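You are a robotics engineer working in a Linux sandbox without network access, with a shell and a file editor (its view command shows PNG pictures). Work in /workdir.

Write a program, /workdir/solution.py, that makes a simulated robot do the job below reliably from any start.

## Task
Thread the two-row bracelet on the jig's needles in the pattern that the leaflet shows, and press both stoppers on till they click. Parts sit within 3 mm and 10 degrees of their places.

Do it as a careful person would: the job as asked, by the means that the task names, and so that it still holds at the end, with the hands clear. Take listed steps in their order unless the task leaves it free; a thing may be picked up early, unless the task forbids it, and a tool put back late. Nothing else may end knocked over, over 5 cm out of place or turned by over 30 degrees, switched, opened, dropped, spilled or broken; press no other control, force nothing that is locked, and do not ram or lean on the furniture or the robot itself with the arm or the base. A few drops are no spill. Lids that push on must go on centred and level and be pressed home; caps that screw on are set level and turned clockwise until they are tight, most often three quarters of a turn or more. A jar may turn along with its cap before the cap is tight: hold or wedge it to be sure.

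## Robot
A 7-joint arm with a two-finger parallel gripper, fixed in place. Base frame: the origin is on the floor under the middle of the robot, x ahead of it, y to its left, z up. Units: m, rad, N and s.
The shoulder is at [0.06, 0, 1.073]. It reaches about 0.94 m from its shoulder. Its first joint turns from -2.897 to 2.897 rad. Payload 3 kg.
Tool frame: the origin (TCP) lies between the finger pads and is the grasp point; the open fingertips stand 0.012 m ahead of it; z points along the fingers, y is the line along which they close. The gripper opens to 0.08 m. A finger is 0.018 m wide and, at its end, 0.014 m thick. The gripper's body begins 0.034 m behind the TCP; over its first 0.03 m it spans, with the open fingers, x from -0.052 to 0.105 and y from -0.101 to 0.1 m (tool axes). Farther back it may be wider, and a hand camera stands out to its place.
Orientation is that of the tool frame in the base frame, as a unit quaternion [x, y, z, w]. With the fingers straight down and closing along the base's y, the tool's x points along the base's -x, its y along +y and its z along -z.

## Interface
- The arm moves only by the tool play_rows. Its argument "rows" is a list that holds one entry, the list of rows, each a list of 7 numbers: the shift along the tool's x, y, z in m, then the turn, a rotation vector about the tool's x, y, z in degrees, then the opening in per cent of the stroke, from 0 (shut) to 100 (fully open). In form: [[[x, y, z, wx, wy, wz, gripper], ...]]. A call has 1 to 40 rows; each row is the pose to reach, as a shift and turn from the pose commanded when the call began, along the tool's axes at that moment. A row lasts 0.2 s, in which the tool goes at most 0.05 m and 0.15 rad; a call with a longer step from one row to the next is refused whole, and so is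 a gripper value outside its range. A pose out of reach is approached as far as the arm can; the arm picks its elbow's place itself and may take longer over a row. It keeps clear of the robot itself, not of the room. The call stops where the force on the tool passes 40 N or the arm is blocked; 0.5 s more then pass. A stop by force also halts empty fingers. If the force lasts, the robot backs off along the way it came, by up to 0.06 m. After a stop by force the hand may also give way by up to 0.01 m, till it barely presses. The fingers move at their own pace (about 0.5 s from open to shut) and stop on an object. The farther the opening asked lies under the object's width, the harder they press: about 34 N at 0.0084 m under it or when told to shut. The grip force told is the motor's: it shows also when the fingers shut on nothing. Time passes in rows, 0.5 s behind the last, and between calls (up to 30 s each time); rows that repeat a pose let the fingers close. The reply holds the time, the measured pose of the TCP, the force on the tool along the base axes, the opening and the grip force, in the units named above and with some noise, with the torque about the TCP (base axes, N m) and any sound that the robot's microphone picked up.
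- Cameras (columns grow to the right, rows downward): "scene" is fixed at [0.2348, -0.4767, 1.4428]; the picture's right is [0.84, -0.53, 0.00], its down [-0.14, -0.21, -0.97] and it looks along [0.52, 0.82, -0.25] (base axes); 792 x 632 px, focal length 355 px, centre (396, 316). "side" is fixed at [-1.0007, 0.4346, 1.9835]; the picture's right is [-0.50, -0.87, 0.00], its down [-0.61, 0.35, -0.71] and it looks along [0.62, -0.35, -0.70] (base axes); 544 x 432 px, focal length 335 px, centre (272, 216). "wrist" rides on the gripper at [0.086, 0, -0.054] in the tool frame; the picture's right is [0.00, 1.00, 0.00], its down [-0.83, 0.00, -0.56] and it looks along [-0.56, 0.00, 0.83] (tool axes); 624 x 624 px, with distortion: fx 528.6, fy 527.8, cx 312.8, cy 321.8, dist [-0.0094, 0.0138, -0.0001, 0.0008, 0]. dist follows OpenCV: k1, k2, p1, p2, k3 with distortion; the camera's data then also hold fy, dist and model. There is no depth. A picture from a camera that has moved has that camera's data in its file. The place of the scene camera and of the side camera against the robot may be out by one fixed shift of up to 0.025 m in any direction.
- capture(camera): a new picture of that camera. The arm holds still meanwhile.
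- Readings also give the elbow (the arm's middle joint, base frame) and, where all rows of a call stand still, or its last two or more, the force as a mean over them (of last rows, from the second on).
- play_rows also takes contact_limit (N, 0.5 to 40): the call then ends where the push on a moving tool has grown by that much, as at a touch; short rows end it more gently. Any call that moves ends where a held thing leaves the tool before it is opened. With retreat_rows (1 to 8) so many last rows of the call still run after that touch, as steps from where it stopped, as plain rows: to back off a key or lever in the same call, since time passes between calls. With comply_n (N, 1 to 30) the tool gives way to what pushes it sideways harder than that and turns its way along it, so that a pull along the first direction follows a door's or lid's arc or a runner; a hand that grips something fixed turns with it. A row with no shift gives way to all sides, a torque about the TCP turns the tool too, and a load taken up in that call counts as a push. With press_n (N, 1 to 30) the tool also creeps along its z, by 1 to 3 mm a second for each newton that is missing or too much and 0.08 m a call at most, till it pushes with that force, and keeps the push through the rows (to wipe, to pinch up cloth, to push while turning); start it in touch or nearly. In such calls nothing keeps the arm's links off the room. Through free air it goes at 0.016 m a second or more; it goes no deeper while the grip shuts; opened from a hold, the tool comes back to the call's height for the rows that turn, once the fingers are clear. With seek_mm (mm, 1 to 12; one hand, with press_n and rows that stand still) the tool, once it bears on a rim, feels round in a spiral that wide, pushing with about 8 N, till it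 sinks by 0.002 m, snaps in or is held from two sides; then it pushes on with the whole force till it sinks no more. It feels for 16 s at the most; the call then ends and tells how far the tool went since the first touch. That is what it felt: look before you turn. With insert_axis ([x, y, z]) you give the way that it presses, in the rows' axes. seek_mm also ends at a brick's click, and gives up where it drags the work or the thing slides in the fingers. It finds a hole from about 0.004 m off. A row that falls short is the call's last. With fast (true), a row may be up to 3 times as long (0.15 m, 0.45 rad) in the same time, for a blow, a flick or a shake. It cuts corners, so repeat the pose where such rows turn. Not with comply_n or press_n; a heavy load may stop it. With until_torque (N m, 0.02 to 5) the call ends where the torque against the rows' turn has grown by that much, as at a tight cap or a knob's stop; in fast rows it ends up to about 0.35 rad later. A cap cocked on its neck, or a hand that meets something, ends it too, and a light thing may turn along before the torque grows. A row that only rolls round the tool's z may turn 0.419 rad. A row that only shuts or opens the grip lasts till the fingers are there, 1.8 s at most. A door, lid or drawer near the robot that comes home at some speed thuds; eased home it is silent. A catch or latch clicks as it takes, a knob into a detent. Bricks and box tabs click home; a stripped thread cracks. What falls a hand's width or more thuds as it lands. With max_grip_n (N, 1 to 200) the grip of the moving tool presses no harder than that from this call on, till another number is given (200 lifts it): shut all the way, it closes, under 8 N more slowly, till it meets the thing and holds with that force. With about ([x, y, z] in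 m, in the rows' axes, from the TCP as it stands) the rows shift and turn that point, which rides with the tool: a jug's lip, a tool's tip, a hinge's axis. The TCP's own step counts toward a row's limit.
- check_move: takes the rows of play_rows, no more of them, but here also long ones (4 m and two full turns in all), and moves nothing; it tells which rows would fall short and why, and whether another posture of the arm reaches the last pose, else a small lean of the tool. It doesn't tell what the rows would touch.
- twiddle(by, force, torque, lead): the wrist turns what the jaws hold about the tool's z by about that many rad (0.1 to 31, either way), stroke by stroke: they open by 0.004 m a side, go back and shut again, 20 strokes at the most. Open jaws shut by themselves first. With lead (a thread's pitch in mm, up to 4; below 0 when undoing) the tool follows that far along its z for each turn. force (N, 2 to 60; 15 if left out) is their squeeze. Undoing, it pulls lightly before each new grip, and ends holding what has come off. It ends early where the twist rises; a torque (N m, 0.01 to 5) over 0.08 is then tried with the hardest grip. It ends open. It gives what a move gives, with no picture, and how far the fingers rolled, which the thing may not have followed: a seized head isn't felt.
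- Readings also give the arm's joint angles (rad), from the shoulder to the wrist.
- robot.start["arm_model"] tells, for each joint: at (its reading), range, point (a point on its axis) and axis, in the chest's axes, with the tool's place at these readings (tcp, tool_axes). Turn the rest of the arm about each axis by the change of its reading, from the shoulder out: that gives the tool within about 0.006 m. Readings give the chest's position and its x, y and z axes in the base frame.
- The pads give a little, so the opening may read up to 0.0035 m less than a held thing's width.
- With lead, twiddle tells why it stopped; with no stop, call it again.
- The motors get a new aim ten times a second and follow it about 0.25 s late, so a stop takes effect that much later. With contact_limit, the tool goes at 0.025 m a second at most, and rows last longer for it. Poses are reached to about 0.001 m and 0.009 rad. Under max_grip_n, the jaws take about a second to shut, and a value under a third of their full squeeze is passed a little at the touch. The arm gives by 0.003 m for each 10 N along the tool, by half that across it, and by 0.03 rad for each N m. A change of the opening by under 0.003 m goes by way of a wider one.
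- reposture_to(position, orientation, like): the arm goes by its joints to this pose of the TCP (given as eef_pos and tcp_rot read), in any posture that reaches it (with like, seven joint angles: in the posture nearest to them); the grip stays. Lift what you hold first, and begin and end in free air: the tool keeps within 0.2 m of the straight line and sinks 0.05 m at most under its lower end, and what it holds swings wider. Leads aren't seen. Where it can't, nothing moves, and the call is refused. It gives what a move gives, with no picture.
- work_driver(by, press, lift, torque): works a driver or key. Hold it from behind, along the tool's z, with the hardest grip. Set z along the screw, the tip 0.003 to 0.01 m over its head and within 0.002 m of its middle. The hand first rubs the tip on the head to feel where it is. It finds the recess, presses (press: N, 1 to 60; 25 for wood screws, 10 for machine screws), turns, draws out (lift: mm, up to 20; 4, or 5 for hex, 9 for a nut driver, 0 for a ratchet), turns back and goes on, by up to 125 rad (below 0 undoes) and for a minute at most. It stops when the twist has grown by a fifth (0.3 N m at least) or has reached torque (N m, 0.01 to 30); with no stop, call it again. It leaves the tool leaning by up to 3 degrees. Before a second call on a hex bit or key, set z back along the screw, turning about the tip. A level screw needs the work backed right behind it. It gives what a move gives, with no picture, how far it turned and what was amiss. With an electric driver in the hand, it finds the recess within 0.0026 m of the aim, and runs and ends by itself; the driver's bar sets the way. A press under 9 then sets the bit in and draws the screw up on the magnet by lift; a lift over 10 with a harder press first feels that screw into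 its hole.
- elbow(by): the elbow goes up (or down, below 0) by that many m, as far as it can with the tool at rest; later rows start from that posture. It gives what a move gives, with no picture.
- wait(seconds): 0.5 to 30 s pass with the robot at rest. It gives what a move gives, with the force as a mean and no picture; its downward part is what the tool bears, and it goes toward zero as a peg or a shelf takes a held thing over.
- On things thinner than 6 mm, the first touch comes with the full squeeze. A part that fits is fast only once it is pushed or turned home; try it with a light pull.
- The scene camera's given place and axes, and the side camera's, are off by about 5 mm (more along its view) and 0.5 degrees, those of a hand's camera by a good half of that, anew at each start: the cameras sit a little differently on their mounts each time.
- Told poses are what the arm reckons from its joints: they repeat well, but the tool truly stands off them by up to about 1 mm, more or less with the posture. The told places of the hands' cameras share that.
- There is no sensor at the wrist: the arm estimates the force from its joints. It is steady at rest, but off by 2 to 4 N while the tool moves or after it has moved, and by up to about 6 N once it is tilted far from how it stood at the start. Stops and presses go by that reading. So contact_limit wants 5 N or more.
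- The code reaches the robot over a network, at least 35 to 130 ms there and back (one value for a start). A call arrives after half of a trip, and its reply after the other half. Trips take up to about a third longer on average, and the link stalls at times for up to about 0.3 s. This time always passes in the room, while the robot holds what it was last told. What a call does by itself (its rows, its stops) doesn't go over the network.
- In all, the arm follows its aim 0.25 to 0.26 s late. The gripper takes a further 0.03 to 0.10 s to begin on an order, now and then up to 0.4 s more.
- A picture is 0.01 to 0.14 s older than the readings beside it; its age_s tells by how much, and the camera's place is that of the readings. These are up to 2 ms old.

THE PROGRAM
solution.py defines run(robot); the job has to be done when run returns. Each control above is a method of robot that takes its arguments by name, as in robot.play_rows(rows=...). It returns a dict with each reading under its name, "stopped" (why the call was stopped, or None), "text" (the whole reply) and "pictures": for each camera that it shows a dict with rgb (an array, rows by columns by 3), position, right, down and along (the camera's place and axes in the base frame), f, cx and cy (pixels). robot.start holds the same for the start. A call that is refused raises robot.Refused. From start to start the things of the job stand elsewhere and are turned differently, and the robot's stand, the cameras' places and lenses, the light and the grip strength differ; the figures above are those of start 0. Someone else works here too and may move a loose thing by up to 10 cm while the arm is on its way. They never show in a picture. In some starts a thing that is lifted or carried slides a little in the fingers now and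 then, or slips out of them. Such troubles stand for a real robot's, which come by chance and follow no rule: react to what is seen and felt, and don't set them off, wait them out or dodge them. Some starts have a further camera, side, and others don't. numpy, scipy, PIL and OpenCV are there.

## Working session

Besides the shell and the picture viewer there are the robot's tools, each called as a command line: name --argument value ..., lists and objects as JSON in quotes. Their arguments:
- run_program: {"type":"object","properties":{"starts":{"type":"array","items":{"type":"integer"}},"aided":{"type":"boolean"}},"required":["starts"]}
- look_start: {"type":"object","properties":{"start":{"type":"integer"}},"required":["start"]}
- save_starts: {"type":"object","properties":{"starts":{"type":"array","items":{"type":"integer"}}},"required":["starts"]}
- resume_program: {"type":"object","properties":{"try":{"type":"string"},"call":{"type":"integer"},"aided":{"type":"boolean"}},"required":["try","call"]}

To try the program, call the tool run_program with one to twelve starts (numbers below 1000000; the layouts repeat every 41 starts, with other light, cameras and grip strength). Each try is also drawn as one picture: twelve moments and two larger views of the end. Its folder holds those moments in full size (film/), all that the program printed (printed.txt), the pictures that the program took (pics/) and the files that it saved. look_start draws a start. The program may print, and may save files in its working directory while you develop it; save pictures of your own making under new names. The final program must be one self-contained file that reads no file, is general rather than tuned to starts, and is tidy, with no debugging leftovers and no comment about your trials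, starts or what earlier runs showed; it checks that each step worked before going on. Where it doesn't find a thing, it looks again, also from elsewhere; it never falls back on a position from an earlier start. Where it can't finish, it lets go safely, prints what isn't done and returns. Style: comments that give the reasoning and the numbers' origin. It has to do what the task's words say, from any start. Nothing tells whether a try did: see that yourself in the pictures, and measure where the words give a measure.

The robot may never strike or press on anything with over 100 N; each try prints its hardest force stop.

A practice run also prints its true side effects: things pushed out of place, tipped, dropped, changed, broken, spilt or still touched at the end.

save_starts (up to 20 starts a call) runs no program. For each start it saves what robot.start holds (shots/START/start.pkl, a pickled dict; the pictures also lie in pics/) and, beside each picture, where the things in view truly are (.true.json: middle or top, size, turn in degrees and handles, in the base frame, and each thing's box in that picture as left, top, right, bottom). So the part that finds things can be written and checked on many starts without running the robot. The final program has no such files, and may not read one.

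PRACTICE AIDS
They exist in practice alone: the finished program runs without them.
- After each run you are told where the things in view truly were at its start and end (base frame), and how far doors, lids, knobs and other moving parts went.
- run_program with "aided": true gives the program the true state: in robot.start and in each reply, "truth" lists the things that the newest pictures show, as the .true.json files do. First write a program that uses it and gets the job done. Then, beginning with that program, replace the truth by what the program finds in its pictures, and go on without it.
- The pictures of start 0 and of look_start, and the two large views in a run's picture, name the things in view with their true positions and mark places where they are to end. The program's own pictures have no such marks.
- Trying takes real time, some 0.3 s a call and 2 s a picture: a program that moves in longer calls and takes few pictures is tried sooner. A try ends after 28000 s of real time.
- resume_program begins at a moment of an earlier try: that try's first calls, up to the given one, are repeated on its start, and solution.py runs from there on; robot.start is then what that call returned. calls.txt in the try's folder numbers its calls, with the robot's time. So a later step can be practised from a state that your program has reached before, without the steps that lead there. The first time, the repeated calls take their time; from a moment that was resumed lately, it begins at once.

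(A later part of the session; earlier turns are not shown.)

```bash
cd /workdir && cat src/h_job.py
```

```text
# ---------------------------------------------------------------------------------------------------------------------
# The job

LOOK_HEIGHT = 100 * MM  # from this far over a grasp, the camera sees the part and its neighbours past the fingers
TOUCH, BUMP = 6, 8  # contact limits in N; the force reading is off by up to 4 N while the tool moves
PRESS = 28  # N; a stopper clicks under 20 N, and the robot's own stop is at 40 N


class Unfinished(Exception):
    """The job cannot go on; the message tells why."""


class Job:
    """`held` is the part in the fingers, with its pose in the tool frame. `panel` is the leaflet's step."""

    def __init__(self, robot):
        self.arm, self.room, self.held = Arm(robot), None, None
        self.panel, self.surveys, self.undone = 2, 0, []

    # Getting about

    def over_jig(self, yaw, height=TRAVEL):
        return pose(apply(self.room.jig, UP * height), hand(self.room.yaw + yaw))

    def sight(self, point, rotation, distance, row=-0.1):
        """The tool pose that shows a point of the jig frame from this distance, `row` focal lengths below the
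        picture's middle. The fingers cover the picture's lower part."""
        mount = self.arm.mount
        ray = rotation @ mount[:3, :3] @ [0, row, 1] / np.hypot(row, 1)
        return pose(apply(self.room.jig, point) - distance * ray - rotation @ mount[:3, 3], rotation)

    def rest(self):
        """A pose over the jig with the 0.2 m of free air all round that a change of posture may need."""
        azimuth = heading(self.room.jig[:3, 3] - SHOULDER)
        return pose(SHOULDER * [1, 1, 0] + turn("z", azimuth) @ [0.51, 0, self.room.table + 0.34], hand(azimuth, 20))

    def cross(self, target, via=()):
        """Through `via`, then up, across above the needles and down. Near a wall or the end of the arm's reach, the
        hand first draws in toward the jig and turns there."""
        arm, room = self.arm, self.room

        def lifted(frame):
            return raised(frame, max(0, room.table + TRAVEL - frame[2, 3]))

        def inward(frame):
            way = (room.jig[:3, 3] - frame[:3, 3]) * [1, 1, 0]
            return shifted(frame, way * min(1, 0.1 / max(np.linalg.norm(way), MM)))

        start, end = lifted(via[-1] if via else arm.aim), lifted(target)
        direct = np.array(between(start, end, 0.02))
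        wanted = min(0.03, room.hand_wall_gap(np.array([start, end])).min() - 2 * MM)
        cramped = room.hand_wall_gap(direct).min() < wanted or reach_margin(direct).min() < 2 * MM
        if arm.move(*via, start, *([inward(start), inward(end)] if cramped else []), end, target):
            return True
        # A stretched arm cannot rise straight up; far from the needles it may rise at a slant.
        stuck = "stretched" in arm.reply["text"] and room.off_jig(arm.aim) > 0.25
        return stuck and arm.move(inward(raised(arm.aim, 0.01)), inward(lifted(arm.aim)), end, target)

    def straighten(self):
        """The arm picks its own posture, and twists when it works close to its base. This undoes that."""
        arm, rest = self.arm, self.rest()
        if not self.cross(rest):
            arm.move(raised(arm.aim, rest[2, 3] - arm.aim[2, 3]))
        if arm.aim[2, 3] > rest[2, 3] - 0.05:
            arm.raise_elbow()
            arm.untwist(rest)

    def travel(self, target, via=()):
        """Tells whether the hand has arrived, with room left in the first joint (which ends at 2.897 rad)."""
        arrived = self.cross(target, via)
        if abs(self.arm.joints[0]) < 2.75:
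            return arrived
        trace("CORNERED", self.arm.joints)  # DEV
        self.straighten()
        return self.cross(target)

    # Getting to know the table

    def find_jig(self):
        """Sweeps the camera round the front of the robot, high over everything, till the jig shows twice."""
        arm = self.arm

        def stand(azimuth, radius, pitch):
            return pose(turn("z", azimuth) @ [radius, 0, TABLE_GUESS + 0.43], hand(azimuth, pitch))

        # The arm may start twisted beside the robot's camera mast, where rows would wind it further, or even behind it.
        if not arm.untwist(stand(0.6 * heading(arm.aim[:3, 3]), 0.45, 8)) and arm.aim[0, 3] < SHOULDER[0]:
            arm.unhook()
        for radius, pitch in ((0.45, 8), (0.40, 0), (0.5, 16)):
            for azimuth in (15, 50, -25, -50, 0, 35, 70):
                arm.move(*[stand(a, radius, pitch) for a in np.linspace(heading(arm.aim[:3, 3]), azimuth, 5)[1:]])
                jig = spot_jig(arm.look())
                if jig is None:
                    continue
                self.room = Room(jig)
                arm.move(self.sight([0, 0, 0], hand(self.room.yaw, 20), 0.4))
                if np.isfinite(mark_pixels(arm.look(), jig)[:, 0]).sum() >= 4:
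                    return
                self.room = None
        raise Unfinished("the jig was not found")

    def feel_table(self):
        """The table's height by a light touch on the needle tips, or None. The pictures cannot tell a higher table
        from a lower camera, so their height may be out by as much as the camera's seat."""
        arm, tips, height = self.arm, self.over_jig(0, NEEDLE_TIP + TIP_AHEAD), None
        arm.jaw = PITCH - 14 * MM  # a finger is 14 mm thick, so each has its middle over a needle
        self.travel(raised(tips, 18 * MM))
        while height is None and arm.aim[2, 3] > tips[2, 3] - 15 * MM:
            arm.move(raised(tips, -18 * MM), stride=MM, contact_limit=TOUCH)
            pressed = raised(arm.aim, -3 * MM)
            arm.play([pressed] * 3)
            if arm.measured()[2, 3] - pressed[2, 3] > 1.5 * MM:  # held up, so it was not noise that stopped the hand
                height = arm.measured()[2, 3] - TIP_AHEAD - NEEDLE_TIP
        arm.move(self.over_jig(0))
        arm.jaw = STROKE
        return height

    def calibrate(self):
        """The camera's told seat is off by some 3 mm. Seen from all round, the far marks and the near needle tips
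        give both that error and the needles' place; tells whether they agree. Only the last joint turns meanwhile, so
        the arm's own error stays what it will be when threading. The mat round the plate gives the light's colour."""
        arm, jig, sightings, mat = self.arm, self.room.jig, [], []
        ring = rectangle(PLATE + 40 * MM, 0, 4 * MM)
        for yaw in (0, 30, 60, 120, 145, 170, -60, -30):  # at 90 degrees one needle would hide the other
            self.travel(self.over_jig(yaw))
            view = arm.look()
            sightings.append((view, mark_pixels(view, jig)))
            jig, arm.fix, _ = fit_jig(sightings, jig, True)  # at once, as a half turn would double the seat's error
            pixels = view.project(apply(jig, ring))
            mat.append(view.sample(pixels[None])[0][view.free(pixels) > 0])
        # With the seat known, the marks are sought once more, which mends any that were mistaken at first.
        for view, _ in sightings:
            view.frame = view.told @ arm.fix
        sightings = [(view, np.r_[mark_pixels(view, jig), tip_pixels(view, jig)]) for view, _ in sightings]
        self.room.jig = jig
        table = self.feel_table()
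        if table is None:
            return False
        trace("felt", round(table * 1e3, 2), "seen", round(jig[2, 3] * 1e3, 2))  # DEV
        jig, arm.fix, miss = fit_jig(sightings, raised(jig, table - jig[2, 3]), True)
        trace("jig", jig[:3, 3] * 1e3, round(heading(jig[:3, 0]), 2), round(miss, 2), arm.fix[:3, 3] * 1e3, [int(np.isfinite(m[:, 0]).sum()) for _, m in sightings])  # DEV
        self.room = Room(jig, np.median(np.concatenate(mat), 0))
        return miss < 1.5 and np.isfinite([pixels for _, pixels in sightings]).mean() > 0.5

    def read_pattern(self):
        """Looks at the leaflet's middle from far enough to see all of it, and if need be from other angles."""
        for pitch, distance in ((-15, 0.45), (-22, 0.47), (-8, 0.45)):
            self.travel(self.sight([0.26, 0, 0.12], hand(self.room.yaw, pitch), distance, -0.12))
            steps = read_leaflet(self.arm.look(), self.room.jig)
            if steps is not None:
                return steps
        raise Unfinished("the leaflet could not be read")

    def survey(self):
        """Maps trays and parts from five overlapping views along the table. Each further survey looks from other
        places, and also round the foot of the stack."""
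        room, views = self.room, []
        x, shift = ((-0.015, 0), (0.03, 0.07), (-0.06, -0.07))[self.surveys % 3]
        self.surveys += 1
        self.arm.jaw = STROKE
        for y in np.linspace(-0.38, 0.38, 5) + shift:
            # The camera leans 34 degrees in the hand, so the first pitch that fits looks down most steeply.
            stands = np.array([self.sight([x, y, 0], hand(room.yaw, pitch), 0.39) for pitch in (24, 16, 8, 0, -8, -16)])
            fit = (reach_margin(stands) > 0.01) & (room.hand_wall_gap(stands) > 0.02)
            if fit.any():
                self.travel(stands[fit.argmax()])
                views.append(self.arm.look())
        for yaw in (-60, 125) if self.surveys > 1 else ():
            self.travel(self.over_jig(yaw))
            views.append(self.arm.look())
        trays = find_trays(views, room.jig, room.white)
        room.trays = trays if len(trays) >= len(room.trays) else room.trays
        for view in views:
            update_parts(view, room)

    def check(self, part, strict=True):
        """Looks from where the hand is; tells whether the part is still there. Unless `strict`, it is taken to be
        there if this view does not show its place."""
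        update_parts(self.arm.look(3), self.room, part if strict else None)
        trace("seen", part in self.room.parts, self.room.local(part.at) * 1e3, round(part.support, 2), round(part.bore, 2), part.upright)  # DEV
        return part in self.room.parts

    # Fetching a part

    def drag(self, plan):
        """The dragging finger may hide the part from the camera, so it is the touch that tells whether it is there."""
        arm, part, planned = self.arm, plan.part, plan.part.at.copy()
        arm.jaw = plan.jaw
        if not self.travel(raised(plan.frame, 70 * MM)) or not self.check(part, strict=False):
            return
        touch = shifted(plan.frame, part.at - planned)
        if np.linalg.norm(part.at - planned) > 6 * MM or not arm.move(raised(touch, 20 * MM)):
            return
        # A stretched arm gives 4 mm before the touch is felt; the thinnest part is 8 mm high.
        arm.move(raised(touch, -6.5 * MM), stride=3 * MM, contact_limit=TOUCH)
        touched = -5 * MM < arm.aim[2, 3] - touch[2, 3] < 6 * MM  # at about the height of the part's top
        if touched:
            pressed = raised(arm.aim, -1.5 * MM)  # 5 N more, by the arm's give
            arm.play([pressed])
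            arm.move(shifted(pressed, plan.shift), stride=5 * MM, contact_limit=20)
            part.at[:] += 0.85 * (arm.aim[:3, 3] - pressed[:3, 3]) * [1, 1, 0]  # it lags a little behind the finger
            part.failures = 0
        arm.move(raised(arm.aim, 70 * MM))
        self.check(part, strict=not touched)

    def approach(self, grasp):
        """Goes over the part and plans the grasp anew from that close view; None if it is gone or out of reach."""
        self.arm.jaw = grasp.jaw
        if not self.travel(raised(grasp.frame, LOOK_HEIGHT)) or not self.check(grasp.part):
            return None
        grasp = plan_grasp(self.room, grasp.part, grasp)
        trace("plan", grasp.info if grasp else "REPLAN")  # DEV
        return grasp

    def straddle(self, grasp):
        """Lowers the open fingers round the part. Returns it as seen between them, or None if it is not there."""
        arm = self.arm
        arm.jaw = grasp.jaw
        if not arm.move(raised(grasp.frame, 22 * MM)):  # just over the tallest part
            return None
        # The last rows are short, so that the lagging arm does not overshoot on to the floor.
        steps = [raised(grasp.frame, height * MM) for height in (4, 2, 1, 0)]
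        if not arm.move(*steps, stride=6 * MM, contact_limit=BUMP):
            trace("BLOCK", round((arm.aim[2, 3] - grasp.frame[2, 3]) * 1e3, 1))  # DEV
            if arm.aim[2, 3] - grasp.frame[2, 3] > 2.5 * MM:  # a finger stands on something; lower, it is the floor
                return None
            arm.move(raised(arm.aim, MM))
        if not grasp.part.trusted:
            return grasp.part.copy()
        # Along the pads, the view from above was the better one. This one adds the height and the closing line.
        view = arm.look(0)
        seen = settle(view, grasp.part.copy(), [0, MM, 1.2 * MM, 0, 0, 0], level_axes(view.tool), doubt=DOUBT)
        there = seen.support > 0.3 and np.linalg.norm(seen.at - grasp.part.at) < 2.2 * MM
        trace("down" if there else "BLOCK gone", (seen.at - grasp.part.at) @ level_axes(view.tool) * 1e3, round(seen.support, 2))  # DEV
        return seen if there else None

    def measure_held(self, part, endwise):
        """Finds how the part, still on the table, sits in the shut fingers. Closing centres it between the pads and
        squares a bar; it may also creep along them or ride up, which look alike from the camera's slant."""
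        view = self.arm.look(0)
        axes = level_axes(view.tool)
        part.at[:] -= axes[:, 1] * (axes[:, 1] @ (part.at - view.tool[:3, 3]))
        before = part.at.copy()  # DEV
        if part.kind in BARS:  # flat sides stay down, and creep as they are squared
            skew = 0 if endwise else wrap(heading(axes[:, 0]) - heading(part.frame[:3, 0]), 180)
            part.frame[:3, :3] = turn("z", skew) @ part.frame[:3, :3]
            settle(view, part, [2.5 * MM, 0.3 * MM, 0, 0, 0, 0.08 * endwise], axes)
        elif part.kind in BEADS:  # a bead rides up by a fraction of a millimetre; what looks like more is creep
            highest = part.at[2] + 0.7 * MM
            settle(view, part, [0, 0.3 * MM, 2 * MM, 0, 0, 0], axes, doubt=DOUBT)
            part.at[:] = view.on_level(view.project(part.at), min(part.at[2], highest))
        else:  # a black stopper shows no edge against the black pads, so it is taken to be in their middle
            settle(view, part, [0, 0, 2 * MM, 0, 0, 0], axes, doubt=DOUBT)
        self.held = Part(part.kind, inverse(view.tool) @ part.frame)
        trace("shut", self.held.at * 1e3, "moved", (part.at - before) @ axes * 1e3, round(part.support, 2), round(part.bore, 2))  # DEV
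        self.held.at[1] = 0  # the fingers meet in the middle; the fit's leeway there only took up the camera's error
        LOG[-1][1]["held"] = self.held.frame.copy()  # DEV

    def pick(self, grasp):
        """Tells whether the part is now in the fingers and ready for its needle."""
        arm, part = self.arm, self.straddle(grasp)
        if part is None:
            return False
        if not -3.5 * MM < arm.grip(0) - grasp.width < 1.5 * MM:  # the pads give by up to 3.5 mm
            trace("BLOCK width", arm.opening)  # DEV
            arm.grip(grasp.jaw)
            return False
        self.room.parts.remove(grasp.part)
        if grasp.part.trusted:
            self.measure_held(part, grasp.width > 30 * MM)
        else:
            self.held = Part(part.kind, inverse(arm.measured()) @ part.frame)
            self.put_down()
        return self.held is not None

    def holding(self):
        """Whether the part is still there. The thinnest is 8 mm, so fingers under half of that have lost it."""
        if self.held is not None and self.arm.opening < 4 * MM:
            trace("RELEASED by itself", self.held.kind)  # DEV
            self.room.toppled.add(self.held.kind)
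            self.held = None
        return self.held is not None

    def release(self):
        self.arm.grip(self.arm.opening + 10 * MM)
        self.held = None

    def put_down(self):
        """Sets the held part on a free spot, feeling for the table."""
        arm, room, held = self.arm, self.room, self.held
        plan = plan_rest(room, held)
        trace("SET DOWN", held.kind, room.local(plan.frame[:3, 3]) * 1e3, round(plan.cost, 1))  # DEV
        above = raised(plan.frame, 15 * MM)
        way = low_way(room, arm.aim, [above]) if arm.aim[2, 3] < room.table + CARRY else []
        if not (arm.move(*way, above) if way else self.travel(above)) and self.holding():
            self.travel(above)
        if not self.holding():
            return
        arm.move(raised(arm.aim, plan.frame[2, 3] - arm.aim[2, 3] - 3 * MM), stride=4 * MM, contact_limit=TOUCH)
        arm.move(raised(arm.aim, 0.7 * MM))  # takes the load off before the fingers open
        spot = apply(arm.aim, held.at)
        yaw = heading((arm.aim @ held.frame)[:3, 0]) if held.kind in BARS else 0
        self.release()
        arm.move(raised(arm.aim, 40 * MM))
        spot[2] = room.floor(spot) + held.size[2] / 2
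        room.parts.append(Part(held.kind, pose(spot, turn("z", yaw))))
        room.toppled.add(held.kind)

    def choose(self, kind, prefer_grasp):
        """The cheapest grasp or drag on any part of this kind, or None."""
        parts = [part for part in self.room.parts if part.kind == kind]
        plans = list(filter(None, (plan_grasp(self.room, part) for part in parts)))
        for plan in plans:
            plan.cost += 3 * plan.part.failures
        if all(plan.cost > AWKWARD for plan in plans) and not (plans and prefer_grasp):
            plans += filter(None, (plan_drag(self.room, part) for part in parts))
        return min(plans, key=lambda plan: plan.cost, default=None)

    def fetch(self, kind):
        """Gets a part of this kind into the fingers. If none is found, the table is surveyed again, from the second
        time on also for parts that have fallen over."""
        for search in range(6):
            if search > 1:
                self.room.toppled.add(kind)
            if search:
                trace("RESURVEY", kind)  # DEV
                self.survey()
            for attempt in range(5):
                if abs(self.arm.joints[2]) > 0.9:  # the plans take the elbow to be up, with the third joint near 0
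                    self.straighten()
                plan = self.choose(kind, prefer_grasp=attempt == 3)  # three drags may have brought nothing
                if plan is None:
                    break
                plan.part.failures += 1
                if plan.shift is not None:
                    trace("SHIFT", kind, self.room.local(plan.part.at) * 1e3, plan.shift @ self.room.jig[:3, :3] * 1e3)  # DEV
                    self.drag(plan)
                    continue
                trace("FETCH", kind, self.room.local(plan.part.at) * 1e3, plan.info)  # DEV
                plan = self.approach(plan)
                if plan and self.pick(plan):
                    return
        raise Unfinished(f"no {kind} part could be picked up")

    # Threading

    def follow_slide(self):
        """Looks whether the part has slid down in the fingers, or a bar has swung or, held by its ends, come square.
        Changes within the error of that look (1.3 mm, 0.06 rad) are ignored, as the first measurement had the table
        to go by."""
        held, view = self.held, self.arm.look(0)
        LOG[-1][1]["held"] = held.frame.copy()  # DEV
        bar = held.kind in BARS
        spread = [0, 0, 2.5 * MM, 0, 0.04 * bar, 0.08 * (bar and abs(held.frame[1, 0]) > 0.7)]
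        seen = settle(view, Part(held.kind, view.tool @ held.frame), spread, level_axes(view.tool), doubt=DOUBT)
        now = inverse(view.tool) @ seen.frame
        swing = Rotation.from_matrix(now[:3, :3] @ held.frame[:3, :3].T).magnitude()
        trace("above", (now[:3, 3] - held.at) * 1e3, round(np.degrees(swing), 1))  # DEV
        if np.linalg.norm(now[:3, 3] - held.at) > 1.3 * MM or swing > 0.06:
            trace("SLID")  # DEV
            held.frame = now

    def enter(self, y):
        """Carries the held part over its needle and leads it down; tells whether the needle went in. If not, it is
        tried again, at last to either side along the pads, where the part's place is known least well."""
        arm, room, held = self.arm, self.room, self.held
        depth = min(THREAD_DEPTH, NEEDLE_TIP - room.stack - 2.5 * MM)
        for attempt, shift in enumerate(np.array([0, 0, -1.5, 1.5]) * MM):
            hover = raised(threading_pose(room, held, y), 8 * MM)
            nearby = np.linalg.norm(arm.aim[:3, 3] - hover[:3, 3]) < 0.02 and arm.aim[2, 3] > hover[2, 3] - 4 * MM
            via = plan_carry(room, arm.aim, hover) if attempt == 0 else []
            trace("carry", room.local(via[-1][:3, 3]) * 1e3 if via else None)  # DEV
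            arrived = nearby or self.travel(hover, via)
            if not self.holding():
                return False
            if not arrived:
                continue
            self.follow_slide()
            level = threading_pose(room, held, y)
            level = shifted(level, shift * level_axes(level)[:, 0])
            if not arm.move(raised(level, 3 * MM)):
                continue
            arm.move(raised(level, -depth), stride=4 * MM, contact_limit=BUMP)
            if level[2, 3] - arm.aim[2, 3] > 4.5 * MM:  # more than a miss can pass by the give of arm and pads
                return True
            trace("MISS", round(shift * 1e3, 1), round((level[2, 3] - arm.aim[2, 3]) * 1e3, 1))  # DEV
            arm.move(raised(level, 8 * MM))
        return False

    def press(self, reach):
        """Goes down a millimetre (3 N, by the arm's give) at a time till it clicks, then takes the load off."""
        arm, start, clicks = self.arm, self.arm.aim, self.arm.clicks
        for depth in np.arange(MM, reach, MM):
            if not arm.play([raised(start, -depth)]) or arm.clicks > clicks or arm.reply["ft_force"][2] > PRESS:
                break
        arm.play([raised(arm.aim, max(0, arm.measured()[2, 3] - arm.aim[2, 3]))])

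    def press_from_above(self, y):
        """Presses a stopper with the shut fingertips, for when it slides in the grip before it clicks."""
        arm, room = self.arm, self.room
        top = apply(room.jig, [0, y, room.stack + SIZE["stopper"][2] + MM])
        touch = pose(top + UP * TIP_AHEAD, hand(room.yaw + 90))
        arm.move(raised(arm.aim, 25 * MM))
        arm.jaw = 0
        if self.travel(raised(touch, 12 * MM)):
            arm.move(raised(touch, -2 * MM), stride=3 * MM, contact_limit=TOUCH)
            self.press(11 * MM)

    def in_place(self, kind, y):
        """Looks from the front, and if need be from two more sides, for the part on top of the stack."""
        arm, room = self.arm, self.room
        arm.move(raised(arm.aim, max(0, room.table + TRAVEL - arm.aim[2, 3])))
        arm.jaw = STROKE
        distance = 0.16 + 0.8 * (STACK_TOP - room.stack)  # the nearest that keeps the fingers above the needles
        for yaw, pitch in ((0, -15), (30, 0), (-30, -5)):
            self.travel(self.sight([0, 0, room.stack], hand(room.yaw + yaw, pitch), distance))
            view = arm.look()
            part = Part(kind, room.jig @ pose([0, y, room.stack + SIZE.get(kind, BEAD_SIZE)[2] / 2], turn("z", 90)))
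            LOG[-1][1]["part"] = part.frame.copy()  # DEV
            height, part.holes = part.at[2], []  # the needles hide the holes
            settle(view, part, [0, 0.5 * MM, 1.2 * MM, 0, 0, 0], room.jig[:3, :3], doubt=DOUBT)
            gaps = shade(view, part, room.white)
            coloured = gaps[kind] < 0.45 or nearest(gaps) == kind
            trace("placed", kind, round((part.at[2] - height) * 1e3, 1), round(part.support, 2), round(gaps[kind], 2))  # DEV
            if part.support > 0.38 and coloured and abs(part.at[2] - height) < 3.5 * MM:  # under half the thinnest part
                return True
        return False

    def thread(self, y):
        """Puts the held part on the needle at `y`; tells whether it is on. Beads and bars slide down by themselves
        when let go; a stopper is pressed till its click is heard."""
        arm, kind, clicks = self.arm, self.held.kind, self.arm.clicks

        def unclicked():
            return kind == "stopper" and arm.clicks == clicks

        entered = self.enter(y)
        if self.holding() and not entered:
            self.put_down()
            return False
        if self.holding():
            if unclicked():
                self.press(13 * MM)
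                trace("CLICK" if arm.clicks > clicks else "NOCLICK")  # DEV
            self.release()
        elif self.room.off_jig(arm.aim) > 0.05:  # lost on the way; lost over the needles, it may have gone on
            return False
        if not self.in_place(kind, y) and (kind != "stopper" or unclicked()):
            trace("NOT PLACED")  # DEV
            self.room.toppled.add(kind)
            return False
        for _ in range(2):
            if unclicked():
                self.press_from_above(y)
                trace("RECLICK", arm.clicks - clicks)  # DEV
        if unclicked():
            self.undone.append("a stopper is on its needle but did not click")
        return True

    def build(self):
        self.find_jig()
        if not (self.calibrate() or self.calibrate()):
            raise Unfinished("the jig's place could not be measured")
        steps = self.read_pattern()
        self.survey()
        LOG[0][1].update(jig=self.room.jig, white=self.room.white, trays=self.room.trays)  # DEV
        for left, right in steps:
            for kind, y in [(left, 0.0)] if left in BARS else [(left, PITCH / 2), (right, -PITCH / 2)]:
                for _ in range(6):
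                    self.fetch(kind)
                    if self.thread(y):
                        break
                    self.survey()  # a fallen part may also have knocked others aside
                else:
                    raise Unfinished(f"the {kind} part would not go on its needle")
            self.room.stack += SIZE.get(left, BEAD_SIZE)[2]
            self.panel += 1

    def withdraw(self):
        """Sets down whatever is still held and lifts the hand clear."""
        if self.room is not None:
            if self.holding():
                self.put_down()
            self.travel(self.rest())


def run(robot):
    job = Job(robot)
    try:
        job.build()
    except (Unfinished, robot.Refused) as reason:
        job.undone.append(f"the leaflet's steps from number {job.panel} on, because {reason}")
    job.withdraw()
    if job.undone:
        print("Not done: " + "; ".join(job.undone))
    else:
        print("The bracelet is threaded as the leaflet shows, and both stoppers have clicked.")
```

```bash
cd /workdir && cat src/g_arm.py src/e_find.py src/d_leaf.py
```

```text
# ---------------------------------------------------------------------------------------------------------------------
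# Moving

PLAIN = [0.0, -0.4, 0.0, 2.2, 0.0, 1.45, 0.0]  # joint angles: facing front, elbow up, untwisted, fingers down


class Arm:
    """The robot in terms of poses in the base frame. Rows count from the pose last commanded, so that pose is kept
    in `aim`. `jaw` is the opening that the next rows ask for, and `clicks` counts the snaps heard."""

    def __init__(self, robot):
        self.robot, self.reply = robot, robot.start
        self.fix, self.mounts, self.mount = np.eye(4), [], None
        self.aim, self.jaw, self.clicks = self.measured(), STROKE, 0

    @property
    def opening(self):
        return self.reply["opening"]

    @property
    def joints(self):
        return self.reply["joint angles"]

    def measured(self):
        return pose(self.reply["eef_pos"], Rotation.from_quat(self.reply["tcp_rot"]).as_matrix())

    def look(self, margin=10):
        """A wrist view, with the fingers and `margin` pixels round them masked, and the tool's pose as `view.tool`.
        That pose is reckoned back from the camera's, which is told more finely than the tool's."""
        self.reply = self.robot.wait(seconds=0.5)  # a picture is up to 0.14 s older than its pose, so be at rest
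        got = self.robot.capture(camera="wrist")
        view = View(got["pictures"]["wrist"], self.fix)
        if len(self.mounts) < 20:
            self.mounts.append(inverse(self.measured()) @ view.told)
            mounts = np.array(self.mounts)
            self.mount = pose(mounts[:, :3, 3].mean(0), Rotation.from_matrix(mounts[:, :3, :3]).mean().as_matrix())
        self.aim = view.tool = view.told @ inverse(self.mount)
        for solid in box_corners(fingers(self.opening)):
            view.cover(apply(view.tool, solid), margin)
        trace("  look", len(LOG), tagof(), self.joints)  # DEV
        LOG.append((tagof(), {**self.reply, **got, "fix": self.fix, "aim": self.aim}))  # DEV
        return view

    def play(self, poses, **options):
        """One call with a row for each pose; tells whether it ran to its end."""
        rows = []
        for target in poses:
            step = inverse(self.aim) @ target
            spin = Rotation.from_matrix(step[:3, :3]).as_rotvec(degrees=True)
            rows.append([*map(float, step[:3, 3]), *map(float, spin), float(100 * self.jaw / STROKE)])
        self.reply = self.robot.play_rows(rows=[rows], **options)
        self.clicks += "snap" in str(self.reply.get("heard"))
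        off = inverse(poses[-1]) @ self.measured()  # DEV
        trace("  play", len(rows), (poses[-1][:3, 3] * 1e3).round(1), (off[:3, 3] * 1e3).round(1), self.reply["ft_force"], self.reply["opening"], self.reply["clock"], self.reply.get("heard", ""), self.reply.get("out of reach, approached as far as the arm can", ""), self.reply["stopped"])  # DEV
        if "leant" in self.reply["text"]: trace("LEANT", self.reply["text"].replace("\n", "; "))  # DEV
        done = not self.reply["stopped"] and "out of reach" not in self.reply["text"]
        self.aim = poses[-1] if done else self.measured()
        return done

    def grip(self, jaw):
        self.jaw = min(jaw, STROKE)
        self.play([self.aim])
        return self.opening

    def move(self, *targets, stride=0.04, **options):
        """Goes through the targets in straight lines; tells whether it arrived. Where a row falls short, the elbow
        is raised, which gives the joints room again, and the rest of the way is tried twice more."""
        path, retries = [], 2
        for target in targets:
            path += between(path[-1] if path else self.aim, target, stride)
        while path:
            # A call takes 40 rows, and their rotation vectors have to stay under half a turn.
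            turns = Rotation.from_matrix([self.aim[:3, :3].T @ p[:3, :3] for p in path[:40]]).magnitude()
            count = int(np.argmax(turns > 2.9)) if (turns > 2.9).any() else len(turns)
            if self.play(path[:count], **options):
                path = path[count:]
                lagging = np.linalg.norm(self.measured()[:3, 3] - self.aim[:3, 3]) > 2 * MM
                if lagging and not options and not self.play([self.aim] * 3):
                    return False
            elif self.reply["stopped"] or not retries:
                return False
            else:
                retries -= 1
                self.raise_elbow()
                reached = np.argmin([np.linalg.norm((p - self.aim) * [0.1, 0.1, 0.1, 1]) for p in path[:count]])
                path = between(self.aim, path[reached], stride) + path[reached + 1:]
        return True

    def raise_elbow(self):
        self.reply = self.robot.elbow(by=0.2)
        trace("ELBOW", self.joints)  # DEV
        self.aim = self.measured()

    def reposture(self, target, joints):
        """Goes to a pose in free air by the joints; tells whether the robot has found a way. If not, nothing moves."""
        try:
            self.reply = self.robot.reposture_to(position=target[:3, 3].tolist(), like=list(map(float, joints)),
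                                                 orientation=Rotation.from_matrix(target[:3, :3]).as_quat().tolist())
        except self.robot.Refused as why:  # DEV
            trace("REFUSED reposture", why)  # DEV
            return False  # DEV
        except self.robot.Refused:
            return False
        trace("REPOSTURE", self.joints, self.reply["stopped"])  # DEV
        self.aim = self.measured()
        return True

    def untwist(self, target):
        return self.reposture(target, [np.radians(heading(target[:3, 3] - SHOULDER)), *PLAIN[1:]])

    def tool_at(self, joints):
        """The tool's pose at these joint angles, by the robot's arm model."""
        model = self.robot.start["arm_model"]
        frame = pose(model["tcp"], np.transpose(model["tool_axes"]))
        for point, axis, angle in [*zip(model["point"], model["axis"], np.subtract(joints, model["at"]))][::-1]:
            spin = Rotation.from_rotvec(np.multiply(axis, angle)).as_matrix()
            frame = pose(point - spin @ point, spin) @ frame
        return shifted(frame, self.robot.start["chest position"])

    def unhook(self):
        """Brings the forearm from behind the robot's camera mast to the front: the elbow is stretched till the arm
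        points up, the arm turns, and the elbow bends again. Short steps keep the tool near its straight lines; one
        that would end in the mast is refused, and the next goes round it."""
        for goal in ([*self.joints[:3], 0.6, *self.joints[4:]], [*PLAIN[:3], 0.6, *PLAIN[4:]], PLAIN):
            for joints in np.linspace(self.joints, goal, 5)[1:]:
                self.reposture(self.tool_at(joints), joints)


# ---------------------------------------------------------------------------------------------------------------------
# Finding the loose parts

def fit_resting(view, room, kind, frame, tilt=0.0):
    """Fits a part that rests on the table, which gives the depth that one picture lacks.
    `tilt` (rad) lets it lean, as on a tray's rim; its height is then set once more for the lean found."""
    part = Part(kind, frame.copy())
    lying = abs(frame[2, 2]) < 0.7
    turns = [tilt, tilt, 0.08] if kind in BARS else [0, tilt, 0.15] if lying else [tilt, tilt, 0]
    for _ in range(2 if tilt else 1):
        part.at[:] = view.on_level(view.project(part.at), room.floor(part.at) + part.height / 2)
        axes = turn("z", heading(part.frame[:3, 2]))
        settle(view, part, [1.5 * MM, 1.5 * MM, 0, *turns], axes, 200, DOUBT * (tilt > 0))
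    part.distance = np.linalg.norm(part.at - view.frame[:3, 3])
    return part


def fit_toppled(view, room, kind, level, last):
    """The best of all ways in which a fallen part may lie. A hole counts for a pose if it shows where expected, and
    against it if not. Lying flat is likelier than leaning, and the pose last seen wins a near tie."""
    if kind in BARS:
        turns = [turn("x", roll) for roll in (0, 45, 90, 135)]
    else:
        turns = [np.eye(3)] + [turn("z", way) @ turn("y", 90) for way in range(0, 180, 30)]
        turns += [rotation @ turn("x", 180) for rotation in turns if kind == "stopper"]
    guesses = [(level @ pose(rotation=rotation), tilt, -0.5 * tilt) for rotation in turns for tilt in (0, 0.15)]
    fits = [(fit_resting(view, room, kind, frame, tilt), bonus) for frame, tilt, bonus in guesses + [(last, 0, 0.04)]]
    return max(fits, key=lambda fit: fit[0].support + 0.3 * (fit[0].bore - 0.4) * (fit[0].bore != 0) + fit[1])[0]


def fit_part(view, room, kind, frame, leeway):
    """The part of this kind near `frame`, if outline, holes and colour (within `leeway`) all bear it out."""
    level = pose(frame[:3, 3], turn("z", heading(frame[:3, 0])))
    part = fit_resting(view, room, kind, level)
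    if kind in room.toppled and not (part.bore > 0.7 and part.support > 0.6):
        part = fit_toppled(view, room, kind, level, frame)
        trace("toppled?", kind, round(part.support, 2), round(part.bore, 2), round(np.degrees(np.arccos(np.clip(part.frame[2, 2], -1, 1)))))  # DEV
    if part.upright:
        # The dark hole is the surer sign: a cream bead's outline fades on the pale mat.
        sound = part.support > 0.42 if kind == "stopper" else part.support > 0.25 and part.bore > 0.55
    else:  # no hole may show, so the outline has to be clearer; and its side is lit otherwise than its top
        sound, leeway = part.support > 0.6, max(leeway, 0.4)
    gaps = shade(view, part, room.white)
    alike = BARS if kind in BARS else BEADS if kind in BEADS else [kind]
    return part if sound and gaps[kind] < leeway and nearest(gaps, alike) == kind else None


def in_sight(view, part):
    """The share of the part's outline that nothing known covers."""
    return view.free(view.project(apply(part.frame, part.outline(view)[0]))).mean()


def steepness(view, part):
    ray = view.frame[:3, 3] - part.at
    return ray[2] / np.linalg.norm(ray)


def hides(view, part, point):
    hull = cv2.convexHull(view.project(apply(part.frame, part.hull)).astype(np.float32))
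    return cv2.pointPolygonTest(hull, view.project(point), True) > -2


def update_parts(view, room, target=None):
    """Brings the map up to date with a view. Anything may have been moved, so every known part in plain sight (and
    `target` in any case) has to be found again or is struck off. Views flatter than 45 degrees are not relied on."""
    def add(part):
        if all(np.linalg.norm(part.at - other.at) > 10 * MM for other in room.parts):  # nearer, it is the same part
            room.parts.append(part)

    top = room.stack + BEAD_SIZE[2]  # what is threaded must not be taken for loose parts
    stack = corners(np.array([18 * MM, 39 * MM, top - STACK_FOOT])) + UP * (top + STACK_FOOT) / 2
    view.cover(apply(room.jig, stack), 3)
    kept = []
    for old in room.parts:
        if old is target or (steepness(view, old) > 0.75 and in_sight(view, old) > 0.95):
            new = fit_part(view, room, old.kind, old.frame, 0.7)  # a known part may stand in the hand's shadow
            if new is None:
                trace("lost", old.kind, room.local(old.at) * 1e3)  # DEV
                continue
            if new.distance < old.distance or old is target or np.linalg.norm(new.at - old.at) > 4 * MM:
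                old.frame, old.distance, old.support, old.bore = new.frame, new.distance, new.support, new.bore
        kept.append(old)
    room.parts = []
    for part in sorted(kept, key=lambda part: -part.support):
        add(part)
    # Bars go first, since a bar's end also answers to the ring of a bead.
    for is_bar, x, y, yaw, _ in sorted(candidates(view, room.jig), key=lambda found: (not found[0], -found[4])):
        spot = apply(room.jig, [x, y, 9 * MM])
        probe = Part("end" if is_bar else "cream", pose(spot, room.jig[:3, :3] @ turn("z", yaw)))
        if steepness(view, probe) < 0.7 or in_sight(view, probe) < 0.9 or room.wall_gap(spot) < 5 * MM or x < FRONT:
            continue
        kind = nearest(shade(view, probe, room.white))
        if kind == "plate" or (kind in BARS) != is_bar or any(hides(view, part, spot) for part in room.parts):
            continue
        part = fit_part(view, room, kind, probe.frame, 0.25)
        if part is not None:
            add(part)
            if part in room.parts: trace("new", kind, room.local(part.at) * 1e3, round(part.support, 2), round(part.bore, 2))  # DEV


# ---------------------------------------------------------------------------------------------------------------------
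# The leaflet: a grid of numbered panels, six to a row. The first shows the bare jig, the next thirteen one step each.

PANEL = np.array([66.9, 86.8]) * MM  # width and height
GRID_TOP = 0.278  # up the leaflet from its foot
# Colours of the drawn parts against the paper.
PRINTED = {"end": (0.5, 0.5, 0.5), "spacer": (0.53, 0.42, 0.22), "stopper": (0.18, 0.18, 0.18), "paper": (1, 1, 1),
           "teal": (0.16, 0.38, 0.38), "cream": (0.68, 0.63, 0.52), "orange": (0.64, 0.29, 0.17)}


def read_leaflet(view, jig):
    """The steps as (left needle, right needle) pairs, from the bottom up; None if the reading makes no sense."""
    step, top, left = 0.5 * MM, GRID_TOP + 0.04, 0.25
    flat, _ = view.flatten(jig @ LEAFLET, np.arange(top, -0.02, -step), np.arange(left, -left, -step))
    # The grid's thin dark lines give its exact place and scale; its top line is sought within 20 mm.
    ink = cv2.morphologyEx(np.log(flat.mean(-1) + 4), cv2.MORPH_BLACKHAT, np.ones((9, 9)))
    down, across = np.median(ink, 1), np.median(ink, 0)
    grids = [left / step + shift + scale * PANEL[0] / step * np.arange(-3, 4)
             for shift in range(-45, 46) for scale in np.arange(0.96, 1.04, 0.004)]
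    columns = max(grids, key=lambda lines: np.interp(lines, np.arange(len(across)), across).sum())
    rows = 40 + down[40:120].argmax() + np.arange(3) * np.diff(columns).mean() * PANEL[1] / PANEL[0]

    def colour(panel, below, aside):
        """The colour so many mm below the middle of a panel's top line and to its right."""
        spot = (columns[panel % 6:][:2].mean() + aside * MM / step, rows[panel // 6] + below * MM / step)
        return np.median(cv2.getRectSubPix(flat, (11, 11), spot), (0, 1))

    # Each panel draws its new parts at the same two spots over the needles; its right margin is bare paper.
    drawn = np.array([[colour(panel, 40, -7.2), colour(panel, 41.5, 6.8)] for panel in range(1, 14)])
    papers = np.array([[colour(panel, 35, 26)] for panel in range(1, 14)])
    for _ in range(3):  # over-exposed paper hides the light's cast, so each reading's bulk corrects the next one
        steps = [tuple(nearest(colour_gaps(rgb, paper, PRINTED)) for rgb in pair)
                 for pair, [paper] in zip(drawn, papers)]
        papers *= np.median(drawn / papers / [[PRINTED[kind] for kind in step] for step in steps], (0, 1))
    # A sound reading has bars on both needles and fills the needles just up to the stoppers.
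    paired = all((a == b or (a in BEADS and b in BEADS)) and a != "paper" for a, b in steps)
    height = sum(SIZE.get(kind, BEAD_SIZE)[2] for kind, _ in steps[:-1])
    fits = steps[-1] == ("stopper", "stopper") and abs(STACK_FOOT + height - STACK_TOP) < 4 * MM
    return steps if paired and fits else None
```

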